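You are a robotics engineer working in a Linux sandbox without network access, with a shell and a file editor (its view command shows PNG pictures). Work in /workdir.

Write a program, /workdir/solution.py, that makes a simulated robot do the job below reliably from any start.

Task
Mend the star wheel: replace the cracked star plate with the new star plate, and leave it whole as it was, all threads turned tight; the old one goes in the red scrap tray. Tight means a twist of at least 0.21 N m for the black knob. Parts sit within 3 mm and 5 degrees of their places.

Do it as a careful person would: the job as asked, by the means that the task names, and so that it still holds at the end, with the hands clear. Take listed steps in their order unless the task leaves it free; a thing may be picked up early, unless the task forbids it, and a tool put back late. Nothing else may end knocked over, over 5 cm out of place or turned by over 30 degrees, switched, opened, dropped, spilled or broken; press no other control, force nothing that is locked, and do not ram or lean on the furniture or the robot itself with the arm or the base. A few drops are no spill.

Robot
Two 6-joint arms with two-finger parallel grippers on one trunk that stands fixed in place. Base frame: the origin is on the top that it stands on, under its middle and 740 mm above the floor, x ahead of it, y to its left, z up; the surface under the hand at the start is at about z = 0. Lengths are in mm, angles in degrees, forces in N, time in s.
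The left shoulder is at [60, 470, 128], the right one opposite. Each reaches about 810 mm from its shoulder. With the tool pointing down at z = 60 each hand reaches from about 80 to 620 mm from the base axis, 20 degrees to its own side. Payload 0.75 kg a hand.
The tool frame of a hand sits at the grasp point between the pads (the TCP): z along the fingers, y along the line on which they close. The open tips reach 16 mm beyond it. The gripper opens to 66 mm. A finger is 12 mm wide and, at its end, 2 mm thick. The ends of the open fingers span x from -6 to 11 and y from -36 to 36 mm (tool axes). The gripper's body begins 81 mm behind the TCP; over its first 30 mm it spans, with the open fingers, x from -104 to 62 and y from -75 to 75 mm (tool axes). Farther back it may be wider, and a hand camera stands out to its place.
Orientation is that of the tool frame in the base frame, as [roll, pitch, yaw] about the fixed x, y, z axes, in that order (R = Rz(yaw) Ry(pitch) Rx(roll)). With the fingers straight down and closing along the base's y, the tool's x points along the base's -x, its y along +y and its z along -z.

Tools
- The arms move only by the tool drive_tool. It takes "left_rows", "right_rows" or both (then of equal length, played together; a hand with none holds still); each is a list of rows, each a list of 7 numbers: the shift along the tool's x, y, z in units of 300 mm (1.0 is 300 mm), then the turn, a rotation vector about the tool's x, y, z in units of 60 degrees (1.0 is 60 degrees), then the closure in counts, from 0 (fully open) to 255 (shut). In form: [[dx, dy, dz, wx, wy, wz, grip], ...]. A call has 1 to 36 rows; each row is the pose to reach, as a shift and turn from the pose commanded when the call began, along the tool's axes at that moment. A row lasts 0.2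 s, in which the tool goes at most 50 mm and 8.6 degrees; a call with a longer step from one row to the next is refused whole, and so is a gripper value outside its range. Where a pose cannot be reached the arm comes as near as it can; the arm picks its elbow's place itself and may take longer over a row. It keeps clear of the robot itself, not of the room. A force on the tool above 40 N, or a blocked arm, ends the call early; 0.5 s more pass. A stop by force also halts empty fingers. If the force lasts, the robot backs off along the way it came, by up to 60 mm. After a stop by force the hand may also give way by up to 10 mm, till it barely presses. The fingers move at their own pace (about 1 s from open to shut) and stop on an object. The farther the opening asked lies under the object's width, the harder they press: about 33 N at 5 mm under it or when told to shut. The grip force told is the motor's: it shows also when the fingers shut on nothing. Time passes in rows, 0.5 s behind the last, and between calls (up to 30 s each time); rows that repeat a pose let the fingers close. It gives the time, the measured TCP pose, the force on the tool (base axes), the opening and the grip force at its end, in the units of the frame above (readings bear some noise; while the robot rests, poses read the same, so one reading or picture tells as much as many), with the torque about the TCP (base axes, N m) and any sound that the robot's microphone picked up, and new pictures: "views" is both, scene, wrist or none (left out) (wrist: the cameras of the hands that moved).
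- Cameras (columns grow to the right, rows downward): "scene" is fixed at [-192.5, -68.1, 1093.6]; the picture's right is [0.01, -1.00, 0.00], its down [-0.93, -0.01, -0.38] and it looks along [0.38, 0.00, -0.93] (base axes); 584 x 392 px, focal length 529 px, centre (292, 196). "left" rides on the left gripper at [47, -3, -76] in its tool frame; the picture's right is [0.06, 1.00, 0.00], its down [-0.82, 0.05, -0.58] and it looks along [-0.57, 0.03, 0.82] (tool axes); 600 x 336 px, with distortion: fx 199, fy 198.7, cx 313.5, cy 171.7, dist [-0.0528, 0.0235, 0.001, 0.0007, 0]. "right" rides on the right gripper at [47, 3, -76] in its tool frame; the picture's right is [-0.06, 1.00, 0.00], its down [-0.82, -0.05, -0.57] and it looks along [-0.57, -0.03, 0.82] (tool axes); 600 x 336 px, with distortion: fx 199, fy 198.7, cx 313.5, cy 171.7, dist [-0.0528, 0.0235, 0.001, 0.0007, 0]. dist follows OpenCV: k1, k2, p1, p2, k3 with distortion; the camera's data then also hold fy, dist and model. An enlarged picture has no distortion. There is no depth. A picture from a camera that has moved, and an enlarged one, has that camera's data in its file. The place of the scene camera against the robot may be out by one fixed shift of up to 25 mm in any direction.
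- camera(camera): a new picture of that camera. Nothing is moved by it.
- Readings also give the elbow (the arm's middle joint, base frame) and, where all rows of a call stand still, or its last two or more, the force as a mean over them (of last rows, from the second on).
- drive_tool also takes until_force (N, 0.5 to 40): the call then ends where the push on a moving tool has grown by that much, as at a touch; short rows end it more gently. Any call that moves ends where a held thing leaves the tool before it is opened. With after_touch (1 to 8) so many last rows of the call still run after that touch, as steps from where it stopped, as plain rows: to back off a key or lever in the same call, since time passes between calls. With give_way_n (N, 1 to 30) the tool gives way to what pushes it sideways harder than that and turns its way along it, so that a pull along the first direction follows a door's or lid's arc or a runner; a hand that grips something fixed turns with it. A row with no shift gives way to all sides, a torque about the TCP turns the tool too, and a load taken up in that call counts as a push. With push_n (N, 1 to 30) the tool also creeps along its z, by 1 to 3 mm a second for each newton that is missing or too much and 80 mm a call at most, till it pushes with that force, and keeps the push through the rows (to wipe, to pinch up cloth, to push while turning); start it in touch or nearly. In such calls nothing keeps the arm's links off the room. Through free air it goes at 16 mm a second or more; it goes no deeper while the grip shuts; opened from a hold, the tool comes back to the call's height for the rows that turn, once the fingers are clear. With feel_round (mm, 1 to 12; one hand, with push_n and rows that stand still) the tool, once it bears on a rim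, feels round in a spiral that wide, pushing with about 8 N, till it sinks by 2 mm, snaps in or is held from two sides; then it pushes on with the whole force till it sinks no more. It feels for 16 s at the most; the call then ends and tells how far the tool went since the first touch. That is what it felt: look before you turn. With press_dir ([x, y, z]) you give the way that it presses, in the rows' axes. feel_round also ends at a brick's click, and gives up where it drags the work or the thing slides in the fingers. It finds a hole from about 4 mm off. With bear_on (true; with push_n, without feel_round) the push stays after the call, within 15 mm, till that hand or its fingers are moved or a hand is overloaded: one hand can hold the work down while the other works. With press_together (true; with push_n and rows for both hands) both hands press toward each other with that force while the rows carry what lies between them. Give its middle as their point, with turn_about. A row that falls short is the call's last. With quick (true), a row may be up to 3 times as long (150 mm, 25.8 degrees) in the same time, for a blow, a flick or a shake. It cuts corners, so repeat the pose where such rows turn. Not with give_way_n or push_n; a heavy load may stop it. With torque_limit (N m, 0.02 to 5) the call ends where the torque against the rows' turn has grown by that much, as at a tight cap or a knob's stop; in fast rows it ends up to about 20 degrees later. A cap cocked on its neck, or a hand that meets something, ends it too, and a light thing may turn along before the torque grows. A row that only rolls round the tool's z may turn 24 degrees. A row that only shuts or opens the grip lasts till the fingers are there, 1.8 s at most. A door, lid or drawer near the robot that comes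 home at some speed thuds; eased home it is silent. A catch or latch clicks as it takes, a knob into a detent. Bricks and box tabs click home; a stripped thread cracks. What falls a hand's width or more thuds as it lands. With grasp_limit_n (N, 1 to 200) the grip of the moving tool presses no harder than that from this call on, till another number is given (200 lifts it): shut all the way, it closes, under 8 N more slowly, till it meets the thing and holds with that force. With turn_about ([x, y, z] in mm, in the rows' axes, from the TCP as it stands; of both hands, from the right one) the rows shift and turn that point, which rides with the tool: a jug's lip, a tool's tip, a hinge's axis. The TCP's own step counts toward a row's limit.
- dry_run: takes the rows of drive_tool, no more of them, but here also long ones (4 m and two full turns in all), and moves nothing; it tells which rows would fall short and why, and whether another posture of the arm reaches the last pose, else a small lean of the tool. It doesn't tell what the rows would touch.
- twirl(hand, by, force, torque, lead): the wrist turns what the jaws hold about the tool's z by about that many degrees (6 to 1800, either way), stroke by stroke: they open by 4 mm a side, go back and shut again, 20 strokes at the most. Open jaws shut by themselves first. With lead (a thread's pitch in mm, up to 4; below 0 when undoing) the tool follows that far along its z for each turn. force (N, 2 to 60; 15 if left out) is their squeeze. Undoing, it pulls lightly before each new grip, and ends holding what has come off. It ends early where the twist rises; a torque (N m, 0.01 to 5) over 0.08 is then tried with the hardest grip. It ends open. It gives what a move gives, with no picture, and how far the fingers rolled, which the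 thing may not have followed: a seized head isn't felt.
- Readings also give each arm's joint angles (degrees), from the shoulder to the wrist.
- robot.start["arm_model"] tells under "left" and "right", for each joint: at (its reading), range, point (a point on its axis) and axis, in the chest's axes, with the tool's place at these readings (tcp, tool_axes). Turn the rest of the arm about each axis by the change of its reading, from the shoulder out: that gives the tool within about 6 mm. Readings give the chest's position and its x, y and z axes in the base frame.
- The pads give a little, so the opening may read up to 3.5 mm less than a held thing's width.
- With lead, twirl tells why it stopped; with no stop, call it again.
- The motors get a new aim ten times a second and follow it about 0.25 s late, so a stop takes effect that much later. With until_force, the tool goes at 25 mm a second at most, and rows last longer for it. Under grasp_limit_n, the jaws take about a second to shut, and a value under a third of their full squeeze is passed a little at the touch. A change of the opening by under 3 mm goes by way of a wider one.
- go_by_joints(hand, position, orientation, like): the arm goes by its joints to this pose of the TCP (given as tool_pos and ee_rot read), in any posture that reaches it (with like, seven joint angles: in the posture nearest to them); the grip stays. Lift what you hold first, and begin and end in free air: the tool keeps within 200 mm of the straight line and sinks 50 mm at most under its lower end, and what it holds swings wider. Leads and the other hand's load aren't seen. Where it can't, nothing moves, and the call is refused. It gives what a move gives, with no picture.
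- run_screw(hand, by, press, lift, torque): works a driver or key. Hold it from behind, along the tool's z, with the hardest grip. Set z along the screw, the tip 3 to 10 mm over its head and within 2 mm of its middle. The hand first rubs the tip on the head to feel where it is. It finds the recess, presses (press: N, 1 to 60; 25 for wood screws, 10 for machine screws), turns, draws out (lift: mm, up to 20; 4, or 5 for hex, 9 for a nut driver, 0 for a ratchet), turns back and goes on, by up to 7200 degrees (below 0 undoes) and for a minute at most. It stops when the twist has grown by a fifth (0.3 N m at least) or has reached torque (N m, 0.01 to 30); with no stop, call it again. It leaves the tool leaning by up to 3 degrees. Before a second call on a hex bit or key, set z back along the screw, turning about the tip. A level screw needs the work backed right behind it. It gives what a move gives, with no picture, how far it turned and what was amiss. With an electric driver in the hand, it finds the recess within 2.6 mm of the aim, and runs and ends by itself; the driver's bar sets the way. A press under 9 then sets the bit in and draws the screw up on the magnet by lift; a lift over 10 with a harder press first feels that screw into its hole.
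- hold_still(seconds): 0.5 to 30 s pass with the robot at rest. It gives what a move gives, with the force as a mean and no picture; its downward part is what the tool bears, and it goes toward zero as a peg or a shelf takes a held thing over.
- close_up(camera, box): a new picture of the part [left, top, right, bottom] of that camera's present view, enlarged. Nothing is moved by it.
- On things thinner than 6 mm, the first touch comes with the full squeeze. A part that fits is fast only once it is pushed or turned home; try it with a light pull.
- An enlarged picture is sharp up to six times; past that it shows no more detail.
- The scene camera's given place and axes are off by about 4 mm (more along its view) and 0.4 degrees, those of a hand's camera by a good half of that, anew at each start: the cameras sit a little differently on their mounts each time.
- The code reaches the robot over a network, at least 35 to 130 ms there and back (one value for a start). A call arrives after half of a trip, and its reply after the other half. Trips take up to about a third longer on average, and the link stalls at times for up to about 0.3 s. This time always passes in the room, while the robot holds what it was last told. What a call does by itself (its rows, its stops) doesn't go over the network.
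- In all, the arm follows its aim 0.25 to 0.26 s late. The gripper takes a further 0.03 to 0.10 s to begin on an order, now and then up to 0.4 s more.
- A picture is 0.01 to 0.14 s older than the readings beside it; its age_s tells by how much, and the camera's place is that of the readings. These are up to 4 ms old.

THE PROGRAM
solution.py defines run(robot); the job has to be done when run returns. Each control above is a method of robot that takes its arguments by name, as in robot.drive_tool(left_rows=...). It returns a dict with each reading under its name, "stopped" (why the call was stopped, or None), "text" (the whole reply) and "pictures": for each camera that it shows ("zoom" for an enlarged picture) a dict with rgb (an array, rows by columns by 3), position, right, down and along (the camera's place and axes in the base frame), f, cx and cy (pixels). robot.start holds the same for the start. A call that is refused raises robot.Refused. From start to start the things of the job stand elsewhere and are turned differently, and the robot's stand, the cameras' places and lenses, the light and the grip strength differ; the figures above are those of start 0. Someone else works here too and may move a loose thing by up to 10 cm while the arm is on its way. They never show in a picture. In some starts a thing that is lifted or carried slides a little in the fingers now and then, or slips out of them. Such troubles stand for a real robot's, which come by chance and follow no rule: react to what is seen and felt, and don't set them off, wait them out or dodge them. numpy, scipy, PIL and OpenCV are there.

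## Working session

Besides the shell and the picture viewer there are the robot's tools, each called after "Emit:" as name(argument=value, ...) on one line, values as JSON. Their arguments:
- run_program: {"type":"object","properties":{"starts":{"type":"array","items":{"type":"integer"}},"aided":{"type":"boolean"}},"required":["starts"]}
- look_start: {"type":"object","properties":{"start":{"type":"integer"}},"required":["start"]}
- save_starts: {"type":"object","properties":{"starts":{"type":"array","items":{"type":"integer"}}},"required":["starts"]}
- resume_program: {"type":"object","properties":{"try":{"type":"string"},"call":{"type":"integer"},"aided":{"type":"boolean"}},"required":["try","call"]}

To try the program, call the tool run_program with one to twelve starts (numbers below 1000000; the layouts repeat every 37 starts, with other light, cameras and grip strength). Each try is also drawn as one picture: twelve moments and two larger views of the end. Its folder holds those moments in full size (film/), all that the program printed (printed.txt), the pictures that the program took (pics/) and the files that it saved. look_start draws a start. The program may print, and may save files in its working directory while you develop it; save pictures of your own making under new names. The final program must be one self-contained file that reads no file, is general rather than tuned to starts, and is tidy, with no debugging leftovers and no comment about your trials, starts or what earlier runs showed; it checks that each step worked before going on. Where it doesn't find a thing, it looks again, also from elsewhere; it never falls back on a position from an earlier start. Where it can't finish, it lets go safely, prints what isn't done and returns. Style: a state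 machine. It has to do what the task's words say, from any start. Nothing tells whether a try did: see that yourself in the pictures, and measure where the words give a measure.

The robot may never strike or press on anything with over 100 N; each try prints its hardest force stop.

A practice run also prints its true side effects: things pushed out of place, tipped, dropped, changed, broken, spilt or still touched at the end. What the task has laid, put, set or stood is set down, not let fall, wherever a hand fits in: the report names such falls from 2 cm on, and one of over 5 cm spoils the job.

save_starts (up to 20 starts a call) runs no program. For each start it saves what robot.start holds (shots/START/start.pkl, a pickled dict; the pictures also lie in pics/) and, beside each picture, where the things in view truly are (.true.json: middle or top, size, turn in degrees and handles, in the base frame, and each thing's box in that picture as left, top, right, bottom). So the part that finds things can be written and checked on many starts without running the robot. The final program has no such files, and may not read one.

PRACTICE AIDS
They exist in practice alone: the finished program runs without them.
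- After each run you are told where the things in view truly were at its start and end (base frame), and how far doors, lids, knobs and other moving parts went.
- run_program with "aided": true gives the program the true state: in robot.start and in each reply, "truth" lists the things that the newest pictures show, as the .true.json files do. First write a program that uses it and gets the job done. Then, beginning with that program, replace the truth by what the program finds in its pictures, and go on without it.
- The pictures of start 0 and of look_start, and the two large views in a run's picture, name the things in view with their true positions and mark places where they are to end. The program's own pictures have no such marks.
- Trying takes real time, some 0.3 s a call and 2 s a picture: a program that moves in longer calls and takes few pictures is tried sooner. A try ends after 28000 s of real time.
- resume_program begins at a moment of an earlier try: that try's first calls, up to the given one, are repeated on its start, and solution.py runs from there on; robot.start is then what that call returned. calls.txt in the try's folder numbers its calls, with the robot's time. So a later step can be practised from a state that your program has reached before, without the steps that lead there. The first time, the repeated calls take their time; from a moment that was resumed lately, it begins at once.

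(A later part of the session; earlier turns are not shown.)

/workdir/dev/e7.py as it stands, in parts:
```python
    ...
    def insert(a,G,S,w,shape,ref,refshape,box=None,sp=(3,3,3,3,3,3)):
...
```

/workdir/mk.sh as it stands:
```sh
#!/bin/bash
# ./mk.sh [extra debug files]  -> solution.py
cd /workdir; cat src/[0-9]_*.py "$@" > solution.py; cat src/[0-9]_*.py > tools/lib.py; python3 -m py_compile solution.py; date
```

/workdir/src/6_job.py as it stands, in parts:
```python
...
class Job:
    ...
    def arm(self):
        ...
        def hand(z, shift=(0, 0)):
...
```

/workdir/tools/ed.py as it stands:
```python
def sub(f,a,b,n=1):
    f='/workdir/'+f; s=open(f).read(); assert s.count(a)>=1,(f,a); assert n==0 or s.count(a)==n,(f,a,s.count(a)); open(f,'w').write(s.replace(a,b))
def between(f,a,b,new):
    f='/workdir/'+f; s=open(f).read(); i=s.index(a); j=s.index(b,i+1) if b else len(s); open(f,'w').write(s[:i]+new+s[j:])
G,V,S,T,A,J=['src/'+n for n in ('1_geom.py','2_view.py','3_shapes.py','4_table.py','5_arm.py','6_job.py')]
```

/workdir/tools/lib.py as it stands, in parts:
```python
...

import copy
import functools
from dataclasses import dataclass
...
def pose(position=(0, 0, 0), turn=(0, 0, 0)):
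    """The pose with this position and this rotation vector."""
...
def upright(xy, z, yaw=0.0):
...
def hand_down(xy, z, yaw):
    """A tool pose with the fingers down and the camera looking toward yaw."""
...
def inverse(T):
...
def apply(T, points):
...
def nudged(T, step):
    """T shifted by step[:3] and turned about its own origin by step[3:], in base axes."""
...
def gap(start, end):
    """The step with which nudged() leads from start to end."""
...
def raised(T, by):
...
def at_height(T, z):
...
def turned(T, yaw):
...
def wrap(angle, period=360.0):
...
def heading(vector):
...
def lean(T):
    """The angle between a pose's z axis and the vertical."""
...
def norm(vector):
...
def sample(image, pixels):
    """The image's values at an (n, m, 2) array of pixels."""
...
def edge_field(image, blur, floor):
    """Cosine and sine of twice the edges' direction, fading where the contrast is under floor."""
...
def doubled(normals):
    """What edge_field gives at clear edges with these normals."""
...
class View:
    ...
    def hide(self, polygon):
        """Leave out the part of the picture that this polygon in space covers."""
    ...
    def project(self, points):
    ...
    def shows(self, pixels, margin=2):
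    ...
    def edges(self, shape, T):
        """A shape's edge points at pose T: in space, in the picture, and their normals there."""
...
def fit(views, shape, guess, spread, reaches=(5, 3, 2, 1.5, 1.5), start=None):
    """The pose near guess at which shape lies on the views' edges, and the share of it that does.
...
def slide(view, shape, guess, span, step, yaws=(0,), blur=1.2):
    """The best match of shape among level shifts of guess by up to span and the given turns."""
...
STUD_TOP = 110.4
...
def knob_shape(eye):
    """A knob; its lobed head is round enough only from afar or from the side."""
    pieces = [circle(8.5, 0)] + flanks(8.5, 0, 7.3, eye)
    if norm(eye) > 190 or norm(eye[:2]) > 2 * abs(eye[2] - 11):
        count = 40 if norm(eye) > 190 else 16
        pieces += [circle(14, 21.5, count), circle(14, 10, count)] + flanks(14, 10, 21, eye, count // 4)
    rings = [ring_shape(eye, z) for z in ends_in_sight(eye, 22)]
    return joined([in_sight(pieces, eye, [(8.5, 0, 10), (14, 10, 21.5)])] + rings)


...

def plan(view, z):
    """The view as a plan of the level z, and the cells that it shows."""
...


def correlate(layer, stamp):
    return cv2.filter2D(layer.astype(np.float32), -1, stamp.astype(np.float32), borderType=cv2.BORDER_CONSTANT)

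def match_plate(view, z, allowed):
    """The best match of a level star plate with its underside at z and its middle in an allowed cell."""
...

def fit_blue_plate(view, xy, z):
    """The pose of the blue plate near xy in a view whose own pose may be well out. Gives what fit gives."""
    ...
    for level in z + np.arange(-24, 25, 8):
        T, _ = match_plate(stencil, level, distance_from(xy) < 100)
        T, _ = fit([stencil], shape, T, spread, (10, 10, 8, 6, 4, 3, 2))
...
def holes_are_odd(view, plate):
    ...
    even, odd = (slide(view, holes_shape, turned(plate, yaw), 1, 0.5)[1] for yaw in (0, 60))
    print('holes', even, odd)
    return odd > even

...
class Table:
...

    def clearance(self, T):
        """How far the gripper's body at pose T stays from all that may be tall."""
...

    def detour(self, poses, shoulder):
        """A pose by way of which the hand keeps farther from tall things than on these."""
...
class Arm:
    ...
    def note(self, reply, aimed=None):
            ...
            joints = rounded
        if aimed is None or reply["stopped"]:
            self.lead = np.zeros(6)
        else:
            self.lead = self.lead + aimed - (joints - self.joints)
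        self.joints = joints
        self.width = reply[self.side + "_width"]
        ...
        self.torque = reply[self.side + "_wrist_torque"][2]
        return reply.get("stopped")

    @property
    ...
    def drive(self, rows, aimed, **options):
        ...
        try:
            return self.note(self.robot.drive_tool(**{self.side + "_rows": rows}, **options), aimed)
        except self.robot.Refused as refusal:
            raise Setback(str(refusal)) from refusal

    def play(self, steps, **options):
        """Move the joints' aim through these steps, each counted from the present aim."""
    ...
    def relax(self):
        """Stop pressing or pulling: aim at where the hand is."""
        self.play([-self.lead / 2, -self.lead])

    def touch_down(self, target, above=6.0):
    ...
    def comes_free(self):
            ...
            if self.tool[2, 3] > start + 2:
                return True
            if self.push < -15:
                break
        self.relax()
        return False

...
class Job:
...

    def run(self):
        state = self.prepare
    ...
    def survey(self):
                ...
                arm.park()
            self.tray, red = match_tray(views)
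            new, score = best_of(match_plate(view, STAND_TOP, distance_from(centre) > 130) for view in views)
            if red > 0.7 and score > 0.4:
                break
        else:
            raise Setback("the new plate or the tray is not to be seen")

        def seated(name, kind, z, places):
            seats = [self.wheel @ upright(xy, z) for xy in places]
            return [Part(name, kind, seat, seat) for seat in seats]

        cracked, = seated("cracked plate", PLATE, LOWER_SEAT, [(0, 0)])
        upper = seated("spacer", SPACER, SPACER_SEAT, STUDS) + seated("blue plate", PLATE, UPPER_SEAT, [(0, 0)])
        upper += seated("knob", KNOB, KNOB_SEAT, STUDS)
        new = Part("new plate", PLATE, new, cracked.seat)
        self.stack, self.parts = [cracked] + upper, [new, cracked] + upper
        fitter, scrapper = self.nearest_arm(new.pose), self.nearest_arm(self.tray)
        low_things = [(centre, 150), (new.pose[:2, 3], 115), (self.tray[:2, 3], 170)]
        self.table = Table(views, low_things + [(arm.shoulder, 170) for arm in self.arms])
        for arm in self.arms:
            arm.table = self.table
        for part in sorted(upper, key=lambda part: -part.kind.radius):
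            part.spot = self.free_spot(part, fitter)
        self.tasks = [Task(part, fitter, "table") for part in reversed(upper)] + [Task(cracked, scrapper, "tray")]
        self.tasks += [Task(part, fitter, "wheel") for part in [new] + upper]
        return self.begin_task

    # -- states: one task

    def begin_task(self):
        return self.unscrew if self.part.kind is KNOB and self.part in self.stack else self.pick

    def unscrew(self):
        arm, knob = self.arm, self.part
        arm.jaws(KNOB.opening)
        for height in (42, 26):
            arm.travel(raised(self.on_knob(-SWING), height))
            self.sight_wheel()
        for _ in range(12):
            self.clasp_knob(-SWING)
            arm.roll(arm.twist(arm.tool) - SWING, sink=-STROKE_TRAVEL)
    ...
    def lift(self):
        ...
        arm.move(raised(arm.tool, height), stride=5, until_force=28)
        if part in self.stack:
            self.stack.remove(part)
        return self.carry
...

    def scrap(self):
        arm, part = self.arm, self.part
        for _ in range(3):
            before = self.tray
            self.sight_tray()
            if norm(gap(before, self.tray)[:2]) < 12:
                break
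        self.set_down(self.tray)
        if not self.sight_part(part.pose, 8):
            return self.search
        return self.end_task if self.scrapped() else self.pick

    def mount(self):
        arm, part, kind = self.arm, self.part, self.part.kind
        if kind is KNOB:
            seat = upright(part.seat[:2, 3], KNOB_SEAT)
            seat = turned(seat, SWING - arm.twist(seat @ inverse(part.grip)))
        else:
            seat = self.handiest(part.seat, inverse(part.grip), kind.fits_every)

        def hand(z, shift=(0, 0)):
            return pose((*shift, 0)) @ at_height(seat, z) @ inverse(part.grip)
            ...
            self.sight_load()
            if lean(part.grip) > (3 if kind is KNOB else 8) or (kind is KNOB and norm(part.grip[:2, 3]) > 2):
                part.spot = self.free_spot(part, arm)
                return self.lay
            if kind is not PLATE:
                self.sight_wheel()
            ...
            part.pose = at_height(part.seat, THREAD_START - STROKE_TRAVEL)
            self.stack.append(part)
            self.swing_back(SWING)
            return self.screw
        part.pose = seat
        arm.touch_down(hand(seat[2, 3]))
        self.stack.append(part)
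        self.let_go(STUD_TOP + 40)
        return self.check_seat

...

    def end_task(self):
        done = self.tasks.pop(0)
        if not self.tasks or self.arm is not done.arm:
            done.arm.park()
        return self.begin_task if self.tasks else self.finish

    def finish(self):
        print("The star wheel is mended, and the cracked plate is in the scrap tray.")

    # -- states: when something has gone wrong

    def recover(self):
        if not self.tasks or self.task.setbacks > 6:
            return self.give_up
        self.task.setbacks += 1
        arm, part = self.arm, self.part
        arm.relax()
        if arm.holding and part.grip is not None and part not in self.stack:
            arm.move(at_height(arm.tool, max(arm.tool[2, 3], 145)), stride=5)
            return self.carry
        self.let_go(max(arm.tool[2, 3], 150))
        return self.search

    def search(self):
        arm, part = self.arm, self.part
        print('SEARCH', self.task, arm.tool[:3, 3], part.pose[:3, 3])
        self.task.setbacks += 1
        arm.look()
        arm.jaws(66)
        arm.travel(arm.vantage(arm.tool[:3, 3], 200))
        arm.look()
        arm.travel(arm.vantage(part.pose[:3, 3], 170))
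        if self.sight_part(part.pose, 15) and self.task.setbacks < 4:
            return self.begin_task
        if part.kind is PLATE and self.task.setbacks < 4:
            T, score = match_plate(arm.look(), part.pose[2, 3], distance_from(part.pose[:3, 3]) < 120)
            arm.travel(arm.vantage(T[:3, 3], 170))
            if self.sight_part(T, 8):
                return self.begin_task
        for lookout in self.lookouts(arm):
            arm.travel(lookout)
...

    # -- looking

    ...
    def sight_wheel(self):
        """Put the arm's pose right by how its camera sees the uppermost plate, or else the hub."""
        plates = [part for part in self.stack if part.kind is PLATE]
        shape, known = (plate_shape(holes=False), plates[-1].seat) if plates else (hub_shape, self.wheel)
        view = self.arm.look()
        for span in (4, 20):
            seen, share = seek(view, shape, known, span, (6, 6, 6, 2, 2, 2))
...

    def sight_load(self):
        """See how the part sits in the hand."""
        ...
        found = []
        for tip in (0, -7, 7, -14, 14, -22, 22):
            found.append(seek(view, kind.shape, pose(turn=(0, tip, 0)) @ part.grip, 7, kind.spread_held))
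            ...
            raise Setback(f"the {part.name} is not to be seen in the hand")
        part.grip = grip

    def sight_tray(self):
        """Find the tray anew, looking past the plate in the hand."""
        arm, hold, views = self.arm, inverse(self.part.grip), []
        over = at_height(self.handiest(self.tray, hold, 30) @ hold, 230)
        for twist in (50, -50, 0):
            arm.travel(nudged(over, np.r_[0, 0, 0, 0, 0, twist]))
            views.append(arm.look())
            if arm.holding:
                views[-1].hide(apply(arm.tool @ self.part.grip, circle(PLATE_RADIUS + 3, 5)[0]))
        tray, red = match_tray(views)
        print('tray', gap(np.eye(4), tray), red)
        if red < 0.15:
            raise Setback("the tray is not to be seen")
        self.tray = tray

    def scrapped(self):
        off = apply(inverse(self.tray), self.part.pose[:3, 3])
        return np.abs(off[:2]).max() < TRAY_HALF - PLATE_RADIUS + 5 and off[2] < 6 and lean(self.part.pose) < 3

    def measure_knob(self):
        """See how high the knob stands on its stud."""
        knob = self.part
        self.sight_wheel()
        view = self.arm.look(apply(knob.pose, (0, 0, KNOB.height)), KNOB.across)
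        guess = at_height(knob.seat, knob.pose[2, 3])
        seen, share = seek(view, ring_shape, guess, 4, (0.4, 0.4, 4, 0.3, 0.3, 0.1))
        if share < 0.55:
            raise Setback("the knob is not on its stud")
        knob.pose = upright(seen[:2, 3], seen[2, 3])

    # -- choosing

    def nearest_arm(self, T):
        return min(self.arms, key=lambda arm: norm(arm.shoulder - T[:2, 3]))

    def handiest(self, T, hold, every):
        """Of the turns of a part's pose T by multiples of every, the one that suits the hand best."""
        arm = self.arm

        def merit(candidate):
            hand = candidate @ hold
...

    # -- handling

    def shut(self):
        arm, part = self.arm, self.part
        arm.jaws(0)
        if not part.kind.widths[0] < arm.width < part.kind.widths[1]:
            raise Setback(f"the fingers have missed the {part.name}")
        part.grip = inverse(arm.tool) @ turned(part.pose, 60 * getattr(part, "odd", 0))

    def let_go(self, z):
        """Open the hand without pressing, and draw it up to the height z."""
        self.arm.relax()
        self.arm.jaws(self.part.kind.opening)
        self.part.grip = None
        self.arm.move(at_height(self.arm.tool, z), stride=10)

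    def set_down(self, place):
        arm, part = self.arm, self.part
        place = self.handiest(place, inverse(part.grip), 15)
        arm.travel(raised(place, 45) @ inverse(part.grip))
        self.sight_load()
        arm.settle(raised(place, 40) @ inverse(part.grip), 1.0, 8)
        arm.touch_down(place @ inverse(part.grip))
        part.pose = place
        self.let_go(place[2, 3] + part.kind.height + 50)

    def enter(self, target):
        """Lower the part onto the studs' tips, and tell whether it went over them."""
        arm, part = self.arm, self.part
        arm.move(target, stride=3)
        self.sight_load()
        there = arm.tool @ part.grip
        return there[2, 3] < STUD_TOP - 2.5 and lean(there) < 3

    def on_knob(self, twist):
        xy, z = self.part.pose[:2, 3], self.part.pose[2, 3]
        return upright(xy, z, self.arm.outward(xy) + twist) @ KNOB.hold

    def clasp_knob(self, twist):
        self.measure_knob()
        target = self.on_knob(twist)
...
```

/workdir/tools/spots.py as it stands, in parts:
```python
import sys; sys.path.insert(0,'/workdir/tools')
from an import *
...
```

View /tmp/a.png

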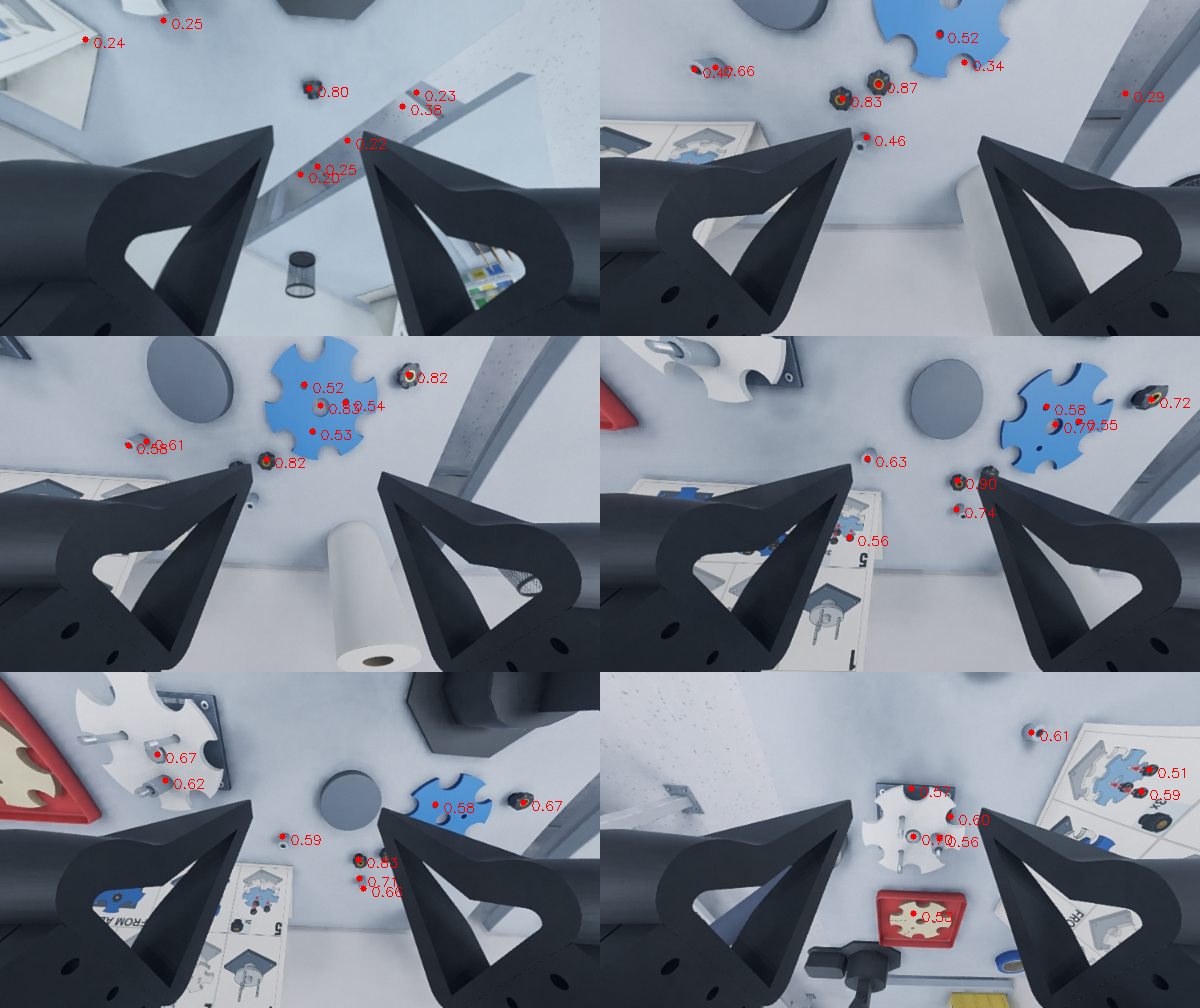

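```bash
cd /workdir && cat > /tmp/e.py <<'E'
import sys; sys.path.insert(0,'/workdir/tools')
from ed import *
sub(S,'''    """A knob; its lobed head is round enough only from afar or from the side."""
    pieces = [circle(8.5, 0)] + flanks(8.5, 0, 7.3, eye)
    if norm(eye) > 190 or norm(eye[:2]) > 2 * abs(eye[2] - 11):
        count = 40 if norm(eye) > 190 else 16
        pieces += [circle(14, 21.5, count), circle(14, 10, count)] + flanks(14, 10, 21, eye, count // 4)
''','''    """A knob. Its lobed head passes for a cylinder only from the side."""
    pieces = [circle(8.5, 0)] + flanks(8.5, 0, 7.3, eye, 10)
    if norm(eye[:2]) > 2 * abs(eye[2] - 11):
        pieces += [circle(13, 22, 24)] + flanks(14, 10, 21, eye, 4)
''')
between(T,'def match_plate(','def fit_blue_plate(','''@functools.cache
def plate_stamp(yaw):
    """The edge field of a plate that is turned by yaw, as a plan."""
    half = int(PLATE_RADIUS / CELL) + 1
    points, normals = (part @ upright((0, 0), 0, yaw)[:2, :2].T for part in OUTLINE)
    stamp = np.zeros((2 * half + 1, 2 * half + 1, 2))
    np.add.at(stamp, tuple(np.round(points / CELL).astype(int).T[::-1] + half), doubled(normals) / len(points))
    return stamp


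def match_plate(view, around, span, coarse=1):
    """The best match of a star plate in the plane of the pose around, and within span of it."""
    line = np.arange(-span - PLATE_RADIUS, span + PLATE_RADIUS, CELL)
    cells = np.stack(np.meshgrid(line, line, [PLATE_THICK]), -1)[:, :, 0]
    image, seen = unwarp(view, apply(around, cells))
    field = edge_field(image, coarse, 1 / coarse) * seen[..., None]
    within, matches = np.abs(cells).max(2) <= span, []
    for yaw in range(0, 60, 3 * coarse):
        scores = within * sum(correlate(field[..., k], plate_stamp(yaw)[..., k]) for k in (0, 1))
        matches.append((around @ upright(cells.reshape(-1, 3)[scores.argmax()], 0, yaw), float(scores.max())))
    return best_of(matches)


def match_blobs(view, z):
    """For each cell, how fully edges close round it at the distance of a small part's outline."""
    image, seen = plan(view, z)
    field, sides = edge_field(image, 0.8, 1.5) * seen[..., None], []
    for way in map(toward, range(0, 360, 45)):
        facing = cv2.GaussianBlur(np.maximum(field @ doubled(way[None])[0], 0), (0, 0), 1.0)
        inner, outer = (np.round(12 + radius / CELL * way).astype(int).tolist() for radius in (7, 20))
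        sides.append(cv2.dilate(facing, cv2.line(np.zeros((25, 25), np.uint8), inner, outer, 1), borderValue=0))
    return np.sort(sides, axis=0)[:3].mean(0)


''')
between(T,'def plan(','def correlate(','''def unwarp(view, points):
    """The colours that the view gives to a grid of points, and which of them it shows from above."""
    pixels, rays = view.project(points), points - view.camera[:3, 3]
    steep = np.hypot(rays[..., 0], rays[..., 1]) < -1.5 * rays[..., 2]
    return sample(view.rgb, pixels), ndimage.binary_erosion(view.shows(pixels) & steep, iterations=3)


def plan(view, z):
    return unwarp(view, np.dstack([PLAN, np.full(PLAN.shape[:2], z)]))


''')
sub(T,"match_plate(stencil, level, distance_from(xy) < 100)","match_plate(stencil, upright(xy, level), 100)")
sub(T,"    print('holes', even, odd)\n","")
between(T,'    def clearance(','    def detour(','')
sub(A,'''        try:
            return self.note(self.robot.drive_tool(**{self.side + "_rows": rows}, **options), aimed)
        except self.robot.Refused as refusal:
            raise Setback(str(refusal)) from refusal
''','''        try:
            reply = self.robot.drive_tool(**{self.side + "_rows": rows}, **options)
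        except self.robot.Refused as refusal:
            raise Setback(str(refusal)) from refusal
        stopped = reply["stopped"] or ("the hand fell short" if "out of reach" in reply["text"] else None)
        self.note(reply, None if stopped else aimed)
        return stopped
''')
sub(A,'''        if aimed is None or reply["stopped"]:
            self.lead = np.zeros(6)
        else:
            self.lead = self.lead + aimed - (joints - self.joints)
''','''        self.lead = np.zeros(6) if aimed is None else self.lead + aimed - (joints - self.joints)
''')
sub(A,'''        return reply.get("stopped")
''','')
sub(A,'''        self.play([-self.lead / 2, -self.lead])
''','''        with contextlib.suppress(Setback):  # a stop has the same effect
            self.play([-self.lead / 2, -self.lead])
''')
sub(G,"import copy\n","import contextlib\nimport copy\n")
E
python3 /tmp/e.py
cat > src/6_parts.py <<'E'
# ---------------------------------------------------------------------------
# The parts, and how to find one that is not where it was
# ---------------------------------------------------------------------------

LOWER_SEAT, SPACER_SEAT, UPPER_SEAT, KNOB_SEAT = 50.0, 60.0, 92.0, 102.0
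THREAD_START = 109.0  # a loose knob's underside rests at this height
STAND_TOP = 24.0


@dataclass(frozen=True, eq=False)
class Kind:
    shape: Callable
    radius: float
    height: float
    tilts: tuple  # those at which it can rest: 0 standing, 90 either way lying, 180 upside down
    hold: np.ndarray  # the hand's usual pose on the part
    pinch: np.ndarray  # where the fingers' ends take it in a slanted hold
    holds_every: int  # after so many degrees about the part's axis it can be held the same way
    fits_every: int  # and after so many it fits its seat again
    opening: float
    widths: tuple  # what the gripper reads when it holds the part
    across: float | None  # how much of it an enlarged picture is to show
    spread: tuple  # how far it may be from where it is thought to lie
    spread_held: tuple  # the same in the hand

    def slanted(self, tip):
        """A hold with the hand tipped from the part's axis by so many degrees."""
        return self.pinch @ pose(turn=(0, tip, 0)) @ pose((-3.5, 0, -11.5))

    def resting(self, place, yaw, tilt):
        """The part's pose when it rests on the point place."""
        z = place[2] + (self.radius if abs(tilt) == 90 else self.height / 2)
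        return upright(place, z, yaw) @ pose(turn=(0, tilt, 0)) @ pose((0, 0, -self.height / 2))

    def middle(self, T):
        return apply(T, (0, 0, self.height / 2))


PLATE = Kind(shape=plate_shape(), radius=PLATE_RADIUS, height=PLATE_THICK, tilts=(0,),
             hold=hand_down((61, 0), 18.5, 180), pinch=hand_down((64, 0), 8.5, 180),
             holds_every=60, fits_every=120, opening=52, widths=(35, 42),
             across=None, spread=(9, 9, 4, 1, 1, 5), spread_held=(3, 3, 3, 3, 3, 3))
SPACER = Kind(shape=spacer_shape, radius=10, height=32, tilts=(0, 90, -90),
              hold=hand_down((3, 0), 22, 0), pinch=hand_down((0, 0), 19, 0),
              holds_every=30, fits_every=30, opening=36, widths=(15, 21),
              across=60, spread=(5, 5, 2, 0.5, 0.5, 5), spread_held=(3, 1, 3, 1, 3, 1))
KNOB = Kind(shape=knob_shape, radius=14, height=22, tilts=(0, 90, -90, 180),
            hold=hand_down((0, 0), 21, 0), pinch=hand_down((0, 0), 15.5, 0),
            holds_every=30, fits_every=30, opening=42, widths=(23, 31),
            across=45, spread=(3, 3, 2, 0.5, 0.5, 5), spread_held=(2, 1, 2, 1, 2, 1))


@dataclass(eq=False)
class Part:
    name: str
    kind: Kind
    pose: np.ndarray  # where it last was
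    seat: np.ndarray  # its place on the wheel
    spot: np.ndarray | None = None  # the point on which it is laid aside
    grip: np.ndarray | None = None  # its pose in the hand

    @property
    def middle(self):
        return self.kind.middle(self.pose)

    @property
    def standing(self):
        return self.pose[2, 2] > 0 and lean(self.pose) < 10

    @property
    def on_studs(self):
        return self.standing and norm(gap(self.seat, self.pose)[:2]) < 8 and self.pose[2, 3] < STUD_TOP + 8

    @property
    def seated(self):
        return self.on_studs and self.pose[2, 3] < self.seat[2, 3] + 4


def find_plate(view, xy, blue, others, top):
    """The pose of a plate near xy that is none of the others, however it leans and up to the height top."""
    for other in others:
        for pixel in view.edges(PLATE.shape, other)[1]:
            cv2.circle(view.hidden, np.round(pixel).astype(int).tolist(), 1, 1, -1)
    face = circle(50, PLATE_THICK)[0]
    for tilt in (0, 16, 27, 37, 46, 54, 62):
        rise = PLATE_RADIUS * np.sin(np.radians(tilt))
        planes = [upright(xy, z, yaw) @ pose(turn=(0, tilt, 0))
                  for yaw in np.linspace(0, 360, max(1, tilt // 3), endpoint=False)
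                  for z in np.arange(0, top + 2 * rise, 12 + rise / 4)]
        matches = sorted((match_plate(view, plane, 90, coarse=2) for plane in planes), key=lambda match: -match[1])
        for T, _ in matches[:6]:
            T, share = fit([view], PLATE.shape, T, (20, 20, 20, 10, 10, 10), (8, 8, 6, 5, 4, 3, 2, 1.5, 1.5))
            pixels = view.project(apply(T, face))[None]
            shown = view.shows(pixels)
            if share > 0.62 and shown.mean() > 0.5 and (is_blue(sample(view.rgb, pixels))[shown].mean() > 0.5) == blue:
                return T
    return None


def identify(view, kind, place):
    """The pose of a small part that rests near the point place, in whichever way."""
    def evidence(T, share):
        return (2 * share - 1) * len(view.edges(kind.shape, T)[0])

    fits = []
    for tilt in set(map(abs, kind.tilts)):
        guesses = [kind.resting(place, yaw, tilt) for yaw in range(0, 360, 12 if tilt == 90 else 360)]
        matches = sorted((slide(view, kind.shape, T, 16, 0.8, blur=2.0) for T in guesses), key=lambda match: -match[1])
        fits += [fit([view], kind.shape, T, (8, 8, 8, 3, 3, 10), (8, 6, 4, 3, 2, 2)) for T, _ in matches[:5]]
    T, share = max(fits, key=lambda found: evidence(*found))
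    return T if share > 0.65 and evidence(T, share) > 18 else None


E
cat > src/7_scene.py <<'E'
# ---------------------------------------------------------------------------
# What is known of the place, and where that leaves room for hands and parts
# ---------------------------------------------------------------------------

FINGER = np.array([(-1.4, 2, 16), (8.5, 2, 16), (-7, 4, 0), (12, 9, 0), (-12, 6, -14), (15, 15, -14), (20, 24, -30),
                   (-20, 14, -40), (20, 40, -60), (-25, 40, -60)])  # with y counted from the pad
BODY = np.array([(-104, -25, -81), (-104, 25, -81), (-60, -75, -81), (-60, 75, -81), (0, -75, -81), (0, 75, -81),
                 (62, -75, -81), (62, 75, -81), (62, 0, -76), (-55, 0, -81), (0, 0, -81), (0, 0, -210)])
REGRIPS = {90: -54, -90: 36, 180: 180}  # for each tilt, the slanted hold with which to go on from it


class Scene:
    def __init__(self, arms, wheel, tray, new_plate, views):
        def seated(name, kind, z, places):
            seats = [wheel @ upright(xy, z) for xy in places]
            return [Part(name, kind, seat, seat) for seat in seats]

        self.arms, self.wheel, self.tray = arms, wheel, tray
        self.cracked, = seated("cracked plate", PLATE, LOWER_SEAT, [(0, 0)])
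        self.new = Part("new plate", PLATE, new_plate, self.cracked.seat, spot=new_plate[:3, 3])
        self.blue, = seated("blue plate", PLATE, UPPER_SEAT, [(0, 0)])
        self.upper = seated("spacer", SPACER, SPACER_SEAT, STUDS) + [self.blue] + seated("knob", KNOB, KNOB_SEAT, STUDS)
        self.parts = [self.new, self.cracked] + self.upper
        low_things = [(wheel[:2, 3], 150), (new_plate[:2, 3], 115), (tray[:2, 3], 170)]
        self.table = Table(views, low_things + [(arm.shoulder, 170) for arm in arms])

    def landmark(self):
        """The shape and pose of the uppermost plate on the wheel, or else of the hub."""
        plates = [part for part in self.parts if part.kind is PLATE and part.seated]
        return (plate_shape(holes=False), plates[-1].seat) if plates else (hub_shape, self.wheel)

    def scrapped(self):
        off = apply(inverse(self.tray), self.cracked.pose[:3, 3])
        return np.abs(off[:2]).max() < TRAY_HALF - PLATE_RADIUS + 10 and off[2] < 8 and lean(self.cracked.pose) < 4

    def things(self, but):
        """All but one part, as upright cylinders: x, y, radius and top."""
        side = np.arange(-TRAY_HALF, TRAY_HALF, 15)
        rim = [apply(turned(self.tray, yaw), (along, TRAY_HALF - 2, 0)) for along in side for yaw in range(0, 360, 90)]
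        things = [(*point[:2], 5, TRAY_RIM) for point in rim]
        things += [(*self.wheel[:2, 3], 72, 8), (*self.wheel[:2, 3], 48, LOWER_SEAT)]
        things += [(*apply(self.wheel, (*stud, 0))[:2], 4, STUD_TOP) for stud in STUDS]
        things += [(*self.new.spot[:2], 50, self.new.spot[2]), (0, 0, 60, 400)]
        things += [(*arm.shoulder, 100, 400) for arm in self.arms]
        things += [(*part.middle[:2], part.kind.radius, part.middle[2] + part.kind.height / 2)
                   for part in self.parts if part is not but]
        return np.array(things)

    def merits(self, arm, part, hands):
        """For each of the hand's poses: 0 if it has ample room there, and the less room the lower."""
        things = self.things(part)
        finger = FINGER + (0, part.kind.opening / 2, 0)
        fingers = np.vstack([finger, finger * (1, -1, 1)])

        def apart(points):
            return np.linalg.norm(points[:, None, :2] - things[:, :2], axis=2) - things[:, 2], points[:, 2:] - things[:, 3]

        def merit(hand):
            if hand[2, 2] > -0.4:
                return -1e5
            beside, above = apart(apply(hand, fingers))
            body, out = apply(hand, BODY), norm(hand[:2, 3] - arm.shoulder)
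            rooms = [3 * beside[above < 1].min(), 2 * min(np.maximum(*apart(body)).min(), body[:, 2].min()) - 16,
                     self.table.room_at(body).min() + 10, 2 * arm.leeway(hand) - 10,
                     out - 160, arm.reach(hand[2, 3] + 70) - out]
            return sum(min(room - 30, 0) + 10 * min(room, 0) for room in rooms) - 0.1 * abs(arm.twist(hand))

        return np.array([merit(hand) for hand in hands])

    def handiest(self, arm, part, T, hold, every):
        """Of the turns of the part's pose T by multiples of every, the one that suits the hold best, and its merit."""
        turns = [turned(T, yaw) for yaw in range(0, 360, every)]
        return best_of(zip(turns, self.merits(arm, part, [turn @ hold for turn in turns])))

    def placing(self, arm, part, hold, place):
        """The pose in which the part, held so, is best set down on the point place, and its merit."""
        options = []
        for tilt in part.kind.tilts:
            poses = [part.kind.resting(place, yaw, tilt) for yaw in range(0, 360, 15)]
            merits = self.merits(arm, part, [T @ hold for T in poses]) - 3 * abs(tilt)
            if tilt and merits.max() > -1e5:
                merits += self.merits(arm, part, [T @ part.kind.slanted(REGRIPS[tilt]) for T in poses])
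            options += zip(poses, merits)
        return best_of(options)

    def choose_hold(self, arm, part):
        """The part's pose, turned about its axis to suit the hand, and the hand's pose on it."""
        kind, options = part.kind, []
        if part.standing:
            T, merit = self.handiest(arm, part, part.pose, kind.hold, kind.fits_every if part.on_studs else kind.holds_every)
            if part.on_studs or merit > -150:
                return T, kind.hold
            options.append(((T, kind.hold), merit + 100))
        lying = kind is not PLATE and lean(part.pose) > 30
        ends = [part.pose] + [part.pose @ pose((0, 0, kind.height), (0, 180, 0))] * (lying and kind is SPACER)
        for tip in range(-162, 181, 18):
            hold = kind.slanted(tip)
            T, merit = best_of(self.handiest(arm, part, levelled(end) if lying else end, hold,
                                             180 if lying else kind.holds_every) for end in ends)
            if merit > -1e5:
                options.append(((T, hold), merit + self.placing(arm, part, hold, part.spot)[1]))
        return best_of(options)[0]

    def free_spot(self, part, arms, roomy=False):
        """A bare point of the table that the arms reach, with room for the part and the fingers."""
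        free = self.table.bare.copy()
        for other in self.parts:
            for place in (other.middle, other.spot):
                if other is not part and place is not None:
                    free &= distance_from(place) > other.kind.radius
        out, from_wheel = distance_from(arms[0].shoulder), distance_from(self.wheel[:2, 3])
        behind_wheel = PLAN[..., 0] - self.wheel[0, 3]
        rooms = [3 * (room_in(free) - max(40, part.kind.radius + 12)), out - (280 if roomy else 185), from_wheel - 220,
                 self.table.elbow_room - 60, behind_wheel - 40, 260 - behind_wheel]
        rooms += [10 * (arm.reach(60) - distance_from(arm.shoulder)) for arm in arms]
        merit = sum(10 * np.minimum(room, 0) for room in rooms) + np.minimum(self.table.elbow_room, 130)
        merit += 2 * roomy * np.minimum(room_in(free), 120) - 0.4 * out - 0.2 * from_wheel - 1e5 * ~free
        return np.r_[peak(merit)[0], 0.0]


E
git mv 2>/dev/null; mv src/6_job.py src/8_job.py; sed -i "s/'6_job.py')\]/'8_job.py')]; P,C='src\/6_parts.py','src\/7_scene.py'/" tools/ed.py; cat tools/spots.py | head -40
```

```text
import sys; sys.path.insert(0,'/workdir/tools')
from an import *
import types
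ims=[]
for d in sys.argv[1:]:
    s=int(d.split('start')[1])%37
    L=loadlog(d); vs=[e['v'] for e in L[10:20]]
    tr=json.load(open(glob.glob(f'/workdir/shots/{s}/pics/*scene*.true.json')[0])); tr=tr if isinstance(tr,list) else tr['things']
    W=np.array([t for t in tr if t['name']=='blue star plate'][0]['centre'][:2])
    j=Job.__new__(Job); j.wheel=upright(W,0); j.tray,_=match_tray(vs); new,_=best_of(match_plate(v,24,distance_from(W)>130) for v in vs[5:])
    arm=types.SimpleNamespace(shoulder=np.array([60,470]))
    j.table=Table(vs,[(W,150),(new[:2,3],115),(j.tray[:2,3],170),((60,470),170),((60,-470),170)])
    j.parts=[Part('new',PLATE,new,None)]+[Part('',k,j.wheel,None) for k in [PLATE]+[KNOB]*3+[SPACER]*3]
    M=np.zeros(PLAN.shape[:2]+(3,)); best=np.full(PLAN.shape[:2],1e9)
    for v in vs:
        im,seen=plan(v,0); dd=np.where(seen,distance_from(v.camera[:3,3]),1e9); M[dd<best]=im[dd<best]; best=np.minimum(best,dd)
    M[j.table.bare]*=(0.75,1,0.75); M[j.table.elbow_room==0]*=(1,.5,1); M=M.astype(np.uint8)
    for p in j.parts[1:]:
        p.spot=j.free_spot(p,arm); cv2.circle(M,tuple(((p.spot-PLAN[0,0])/CELL).astype(int)),int(p.kind.radius/CELL),(255,0,0),1)
    ims.append(M[:330:-1])
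grid(ims,6)
```

```bash
cd /workdir && cat > /tmp/e.py <<'E'
import sys; sys.path.insert(0,'/workdir/tools')
from ed import *
sub(C,'''            T, merit = best_of(self.handiest(arm, part, levelled(end) if lying else end, hold,
                                             180 if lying else kind.holds_every) for end in ends)
''','''            T, merit = best_of(self.handiest(arm, part, end, hold, 180 if lying else kind.holds_every) for end in ends)
''')
sub(C,"self.arms, self.wheel, self.tray = arms, wheel, tray","self.arms, self.wheel, self.tray, self.stand = arms, wheel, tray, new_plate[:2, 3]")
sub(C,"(*self.new.spot[:2], 50, self.new.spot[2])","(*self.stand, 50, STAND_TOP)")
between(J,'# ------','    def run(self):','''# ---------------------------------------------------------------------------
# The state machine
# ---------------------------------------------------------------------------

SWING = 158.0  # a stroke rolls the hand from this twist on one side to the same on the other
STROKE_TRAVEL = 1.25 * 2 * SWING / 360
TIGHT = 0.42  # N m as read: the 0.21 asked for, with a margin for the wrist's friction
PATIENCE = 24  # fresh starts and setbacks allowed for one task


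@dataclass
class Task:
    part: Part
    arm: Arm
    goal: str
    hold: np.ndarray | None = None
    troubles: int = 0

    def __str__(self):
        return f"{self.part.name} to the {self.goal}"


class Job:
    def __init__(self, robot):
        self.arms = [Arm(robot, "right"), Arm(robot, "left")]
        self.arm = self.arms[0]
        self.wheel = self.scene = None
        self.tasks = []
        self.trouble = "too many attempts"

''')
sub(J,'''    @property
    def arm(self):
        return self.task.arm

''','')
between(J,'''            self.tray, red = match_tray(views)''','''    def scrap(self):''','''            tray, red = match_tray(views)
            plates = [match_plate(view, upright(view.camera[:2, 3], STAND_TOP), 280) for view in views]
            new, score = best_of((T, score * (norm(T[:2, 3] - centre) > 130)) for T, score in plates)
            if red > 0.7 and score > 0.4:
                break
        else:
            raise Setback("the new plate or the tray is not to be seen")
        scene = self.scene = Scene(self.arms, self.wheel, tray, new, views)
        fitter, scrapper = self.nearest_arm(new[:2, 3]), self.nearest_arm(tray[:2, 3])
        for arm in self.arms:
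            arm.table = scene.table
        for part in sorted(scene.upper, key=lambda part: -part.kind.radius):
            part.spot = scene.free_spot(part, [fitter])
        self.tasks = [Task(part, fitter, "table") for part in reversed(scene.upper)]
        self.tasks += [Task(scene.cracked, scrapper, "tray")]
        self.tasks += [Task(part, fitter, "wheel") for part in [scene.new] + scene.upper]
        return self.begin_task

    # -- states: taking a part

    def begin_task(self):
        task, part = self.task, self.part
        task.troubles += 1
        if task.troubles > PATIENCE:
            return self.give_up
        arm = self.arm_for(part.middle)
        usual = part.standing and arm is task.arm
        if task.goal == "tray" and arm is task.arm:
            part.spot = self.scene.tray[:3, 3]
        elif arm is not task.arm or not (usual or part.kind is PLATE):
            part.spot = self.scene.free_spot(part, [task.arm, arm], roomy=True)
        part.pose, task.hold = self.scene.choose_hold(arm, part)
        return self.check_spot if task.goal == "table" or not usual else self.take

    def check_spot(self):
        """Make sure that nothing has come to lie where the part is to be laid."""
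        arm, part, table = self.arm, self.part, self.scene.table
        for _ in range(4):
            if part.spot[2] > 0:
                break
            arm.travel(arm.vantage(part.spot, 220, 20))
            plain, shown = plain_cells(arm.look())
            taken = shown & ~plain & (distance_from(part.spot) < part.kind.radius + 12)
            taken &= distance_from(part.middle) > part.kind.radius + 20
            if taken.sum() < 25:
                break
            table.bare &= room_in(~taken) > 15
            part.spot = self.scene.free_spot(part, [self.task.arm, arm], roomy=not part.standing)
        return self.take

    def take(self):
        self.arm.jaws(self.part.kind.opening)
        return self.approach_knob if self.part.kind is KNOB and self.part.on_studs else self.pick

    def approach_knob(self):
        for height in (42, 26):
            self.arm.travel(raised(self.on_knob(-SWING), height))
            self.sight_wheel()
        return self.unscrew

    def unscrew(self):
        arm, knob = self.arm, self.part
        for _ in range(12):
            self.clasp_knob(-SWING)
            arm.roll(arm.twist(arm.tool) - SWING, sink=-STROKE_TRAVEL)
            knob.pose = raised(knob.pose, min(STROKE_TRAVEL, THREAD_START - knob.pose[2, 3]))
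            if knob.pose[2, 3] > THREAD_START - 0.6 and arm.comes_free():
                return self.lift
            self.swing_back(-SWING)
        raise Setback("the knob does not come off")

    def pick(self):
        arm, part, kind, hold = self.arm, self.part, self.part.kind, self.task.hold
        if kind is PLATE and self.task.goal == "wheel" and arm is self.task.arm and part.pose[2, 3] < 30:
            seat, _ = self.scene.handiest(arm, part, part.seat, kind.hold, kind.fits_every)
            arm.travel(at_height(seat @ kind.hold, STUD_TOP + 40))
            self.sight_wheel()

        def short_by(distance):
            return part.pose @ hold @ pose((0, 0, -distance))

        if hold is not kind.hold:
            clear = kind.height
        elif kind is SPACER and part.on_studs:
            clear = STUD_TOP + 26 - short_by(0)[2, 3]
        else:
            clear = kind.height + 26 - hold[2, 3]
        arm.travel(short_by(clear + 39))
        if not self.sight_part(part.pose, 12):
            return self.search
        arm.move(short_by(clear), stride=15)
        arm.settle(short_by(clear), 1.5, 3)
        if not self.sight_part(part.pose, 4):
            return self.search
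        odd = kind is PLATE and not part.seated and holes_are_odd(arm.look(), part.pose)
        tips_near_table = hold is not kind.hold or (kind is PLATE and part.pose[2, 3] < 12)
        target = raised(short_by(0), 1.0 if tips_near_table else 0.0)
        arm.move(raised(target, 1), stride=5, until_force=18)
        arm.settle(target, 0.6, 1.0 if kind is PLATE or tips_near_table else 1.8)
        part.pose = turned(part.pose, 60 * odd)
        self.shut()
        return self.lift

    def lift(self):
        arm, part = self.arm, self.part
        clear = STUD_TOP + 12 if part.on_studs else part.pose[2, 3] + 25
        height = clear - part.pose[2, 3] + part.kind.radius * norm(part.pose[:2, 2])
        arm.move(at_height(arm.tool, min(arm.tool[2, 3] + height, arm.TRAVEL + 40)), stride=5, until_force=28)
        self.sight_load()
        if arm is self.task.arm and self.task.goal == "tray":
            return self.scrap
        return self.mount if arm is self.task.arm and self.task.goal == "wheel" and self.well_held() else self.lay

    # -- states: putting it in its place

    def lay(self):
        part = self.part
        self.set_down(part.spot)
        if not self.sight_part(part.pose, 8):
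            return self.search
        return self.end_task if self.task.goal == "table" and part.standing else self.begin_task

''')
between(J,'    def scrap(self):','''        def hand(z, shift''','''    def scrap(self):
        self.sight_tray()
        self.set_down(self.scene.tray[:3, 3])
        return self.check_tray

    def check_tray(self):
        self.sight_tray()
        self.arm.travel(self.arm.vantage(self.part.middle, 170))
        if not self.sight_part(self.part.pose, 12):
            return self.search
        return self.end_task if self.scene.scrapped() else self.begin_task

    def mount(self):
        arm, part, kind = self.arm, self.part, self.part.kind
        if kind is KNOB:
            seat = upright(part.seat[:2, 3], KNOB_SEAT)
            seat = turned(seat, SWING - arm.twist(seat @ inverse(part.grip)))
        else:
            seat, _ = self.scene.handiest(arm, part, part.seat, inverse(part.grip), kind.fits_every)

''')
sub(J,'''            if lean(part.grip) > (3 if kind is KNOB else 8) or (kind is KNOB and norm(part.grip[:2, 3]) > 2):
                part.spot = self.free_spot(part, arm)
                return self.lay
''','''            if not self.well_held():
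                return self.lay
''')
sub(J,"            self.stack.append(part)\n","")
sub(J,"        self.stack.append(part)\n        self.let_go(STUD_TOP + 40)","        self.let_go(STUD_TOP + 40 - arm.tool[2, 3])")
sub(J,'''        part.pose = seat
        arm.touch_down(hand(seat[2, 3]))
''','''        arm.touch_down(hand(seat[2, 3]))
        part.pose = seat
''')
sub(J,'''                self.let_go(STUD_TOP + 40)
''','''                self.let_go(28)
''')
between(J,'    def end_task(self):','    # -- looking','''    def end_task(self):
        done = self.tasks.pop(0)
        if self.tasks:
            return self.begin_task
        if done.goal == "tray":
            return self.finish
        self.tasks = [Task(self.scene.cracked, self.nearest_arm(self.scene.tray[:2, 3]), "tray")]
        self.arm_for(self.scene.tray[:2, 3])
        return self.check_tray

    def finish(self):
        self.arm.park()
        print("The star wheel is mended, and the cracked plate is in the scrap tray.")

    # -- states: when something has gone wrong

    def recover(self):
        if not self.tasks or self.task.troubles > PATIENCE:
            return self.give_up
        self.task.troubles += 1
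        arm, part = self.arm, self.part
        arm.relax()
        if part.grip is not None:
            part.pose = arm.tool @ part.grip
            if arm.holding and arm.comes_free():
                return self.lift if self.task.troubles % 4 else self.unload
        self.let_go(np.clip(150 - arm.tool[2, 3], 5, 60))
        return self.search

    def unload(self):
        """Set the part down by feel, to take it anew."""
        self.put_aside()
        return self.search

    def search(self):
        """Look for the part farther and farther from where it last was."""
        part = self.part
        for twist in (0, 70):
            unseen = (self.scene.table.elbow_room > 0) & (PLAN[..., 0] > 30)
            for _ in range(20):
                xy, _ = peak(-distance_from(part.middle) - 1e4 * ~unseen)
                arm = self.arm_for(xy)
                arm.jaws(66)
                arm.travel(arm.vantage(np.maximum(xy, (110, -np.inf)), 285, 15, twist))
                view = arm.look(np.r_[xy, 20], 330)
                if self.spot_plate(view, xy) if part.kind is PLATE else self.spot_small_part(view):
                    return self.begin_task
                view.hide(apply(self.wheel, circle(60, KNOB_SEAT)[0]))
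                unseen &= (room_in(plan(view, 0)[1] & (distance_from(xy) < 220)) < 2 * part.kind.radius ** 0.85)
                unseen &= distance_from(xy) > 60
        self.trouble = f"the {part.name} is nowhere to be seen"
        return self.give_up

    def give_up(self):
        with contextlib.suppress(Setback):
            if self.arm.holding and self.arm.comes_free():
                self.put_aside()
        for arm in self.arms:
            with contextlib.suppress(Setback):
                arm.relax()
                arm.jaws(max(arm.width + 12, 36))
                arm.park()
        print(f"Not finished: {self.trouble}. Left to do: {', '.join(map(str, self.tasks)) or 'all of it'}.")

''')
between(J,'''        plates = [part for part in self.stack''','''        view = self.arm.look()
        for span''','''        shape, known = self.scene.landmark()
''')
between(J,'''        if part in self.stack:
            self.sight_wheel()''','''    def sight_load''','''        if part.on_studs and (part.seated or kind is not PLATE):
            self.sight_wheel()
        view = self.arm.look(apply(guess, (0, 0, 0.7 * kind.height)), kind.across)
        seen, share = seek(view, kind.shape, guess, span, kind.spread)
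        if share > 0.5:
            part.pose = seen
        return share > 0.5

''')
sub(J,"for tip in (0, -7, 7, -14, 14, -22, 22):","for tip in sorted(range(-49, 50, 7), key=abs):")
sub(J,'''        part.grip = grip

''','''        part.grip, part.pose = grip, arm.tool @ grip

''')
between(J,'    def sight_tray(self):','    def measure_knob','''    def sight_tray(self):
        """Find the tray anew, looking past the plate if that is in the hand."""
        arm, scene = self.arm, self.scene
        for _ in range(3):
            views = []
            for twist in (50, -50, 0):
                arm.travel(nudged(arm.vantage(scene.tray[:2, 3], 230, 60 * arm.holding), np.r_[0, 0, 0, 0, 0, twist]))
                views.append(arm.look())
                if arm.holding:
                    views[-1].hide(apply(arm.tool @ self.part.grip, circle(PLATE_RADIUS + 3, 5)[0]))
            tray, red = match_tray(views)
            if red < 0.15:
                raise Setback("the tray is not to be seen")
            moved, scene.tray = norm(gap(scene.tray, tray)[:2]), tray
            if moved < 12:
                break

    def spot_plate(self, view, xy):
        """Tell whether the view shows the lost plate near xy, and note its pose."""
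        part, scene = self.part, self.scene
        others = [other.pose for other in scene.parts if other.kind is PLATE and other is not part]
        top = STUD_TOP + 15 if norm(xy - self.wheel[:2, 3]) < 180 else 40
        T = find_plate(view, xy, part is scene.blue, others, top)
        if T is not None:
            part.pose = turned(T, 60 * round(wrap(heading(part.seat[:, 0]) - heading(T[:, 0])) / 60))
            if part is scene.new and lean(T) < 3 and T[2, 3] < STAND_TOP + 8:
                part.spot = np.r_[T[:2, 3], STAND_TOP * (T[2, 3] > STAND_TOP / 2)]
                scene.stand = T[:2, 3] if part.spot[2] else scene.stand
        return T is not None

    def spot_small_part(self, view):
        """Tell whether the view shows the lost spacer or knob, and note its pose."""
        part, kind, blobs = self.part, self.part.kind, []
        others = [other.middle for other in self.scene.parts if other.kind is not PLATE and other is not part]
        for x, y, radius, top in [(0, 0, np.inf, 0), *self.scene.things(part)]:
            if radius > 40 and (top == 0 or 15 < top < STUD_TOP):
                scores = match_blobs(view, top + 14) * (distance_from((x, y)) < radius) * (self.scene.table.elbow_room > 0)
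                for _ in range(10):
                    xy, score = peak(scores)
                    scores[distance_from(xy) < 22] = 0
                    if score > 0.42 and all(norm(np.r_[xy, top + 14] - other) > 18 for other in others):
                        blobs.append((np.r_[xy, top], score))
        for place, _ in sorted(blobs, key=lambda blob: -blob[1])[:10]:
            T = identify(self.arm.look(place + (0, 0, 14), 70), kind, place)
            if T is not None and all(norm(kind.middle(T) - other) > 14 for other in others):
                part.pose = T
                return True
        return False

''')
between(J,'    # -- choosing','    def enter(self','''    # -- handling

    def nearest_arm(self, xy):
        return min(self.arms, key=lambda arm: norm(arm.shoulder - xy[:2]))

    def arm_for(self, xy):
        """Go on with the task's arm if it reaches a part at xy, or else with the nearest."""
        arm = self.task.arm
        if norm(arm.shoulder - xy[:2]) - self.part.kind.hold[0, 3] > arm.reach(40):
            arm = self.nearest_arm(xy)
        if arm is not self.arm:
            self.arm.park()
            self.arm = arm
        return arm

    def shut(self):
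        arm, part = self.arm, self.part
        arm.jaws(0)
        if not part.kind.widths[0] < arm.width < part.kind.widths[1]:
            raise Setback(f"the fingers have missed the {part.name}")
        part.grip = inverse(arm.tool) @ part.pose

    def well_held(self):
        """Whether the part sits straight enough in the hand to be mounted."""
        grip = self.part.grip
        return grip[2, 2] < 0 and (lean(grip) < 3 and norm(grip[:2, 3]) < 2 if self.part.kind is KNOB else lean(grip) < 8)

    def let_go(self, distance):
        """Open the hand without pressing, and draw it back."""
        self.arm.relax()
        self.part.grip = None
        self.arm.jaws(self.part.kind.opening)
        self.arm.move(self.arm.tool @ pose((0, 0, -distance)), stride=10)

    def set_down(self, spot):
        arm, part = self.arm, self.part
        place, _ = self.scene.placing(arm, part, inverse(part.grip), spot)
        arm.travel(raised(place, 45) @ inverse(part.grip))
        self.sight_load()
        arm.settle(raised(place, 40) @ inverse(part.grip), 1.0, 8)
        arm.touch_down(place @ inverse(part.grip))
        part.pose = place
        self.let_go(55)

    def put_aside(self):
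        """Set down what the hand holds without knowing how it sits there."""
        arm, part = self.arm, self.part
        arm.move(at_height(arm.tool, max(arm.tool[2, 3], 145)), stride=5)
        place, _ = self.scene.placing(arm, part, part.kind.hold, part.spot)
        arm.travel(raised(place, 45) @ part.kind.hold)
        arm.touch_down(place @ part.kind.hold, above=20)
        part.pose = place
        self.let_go(55)

''')
sub(J,'''                return True
        return False


def run''','''                arm.lead[5] = 0  # so that relaxing does not turn it back
                return True
        return False


def run''')
E
python3 /tmp/e.py; ./mk.sh; grep -n "stack\|self.table\|self.tray\|self.parts\|self.handiest" src/8_job.py
```

```text
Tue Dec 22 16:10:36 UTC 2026
```

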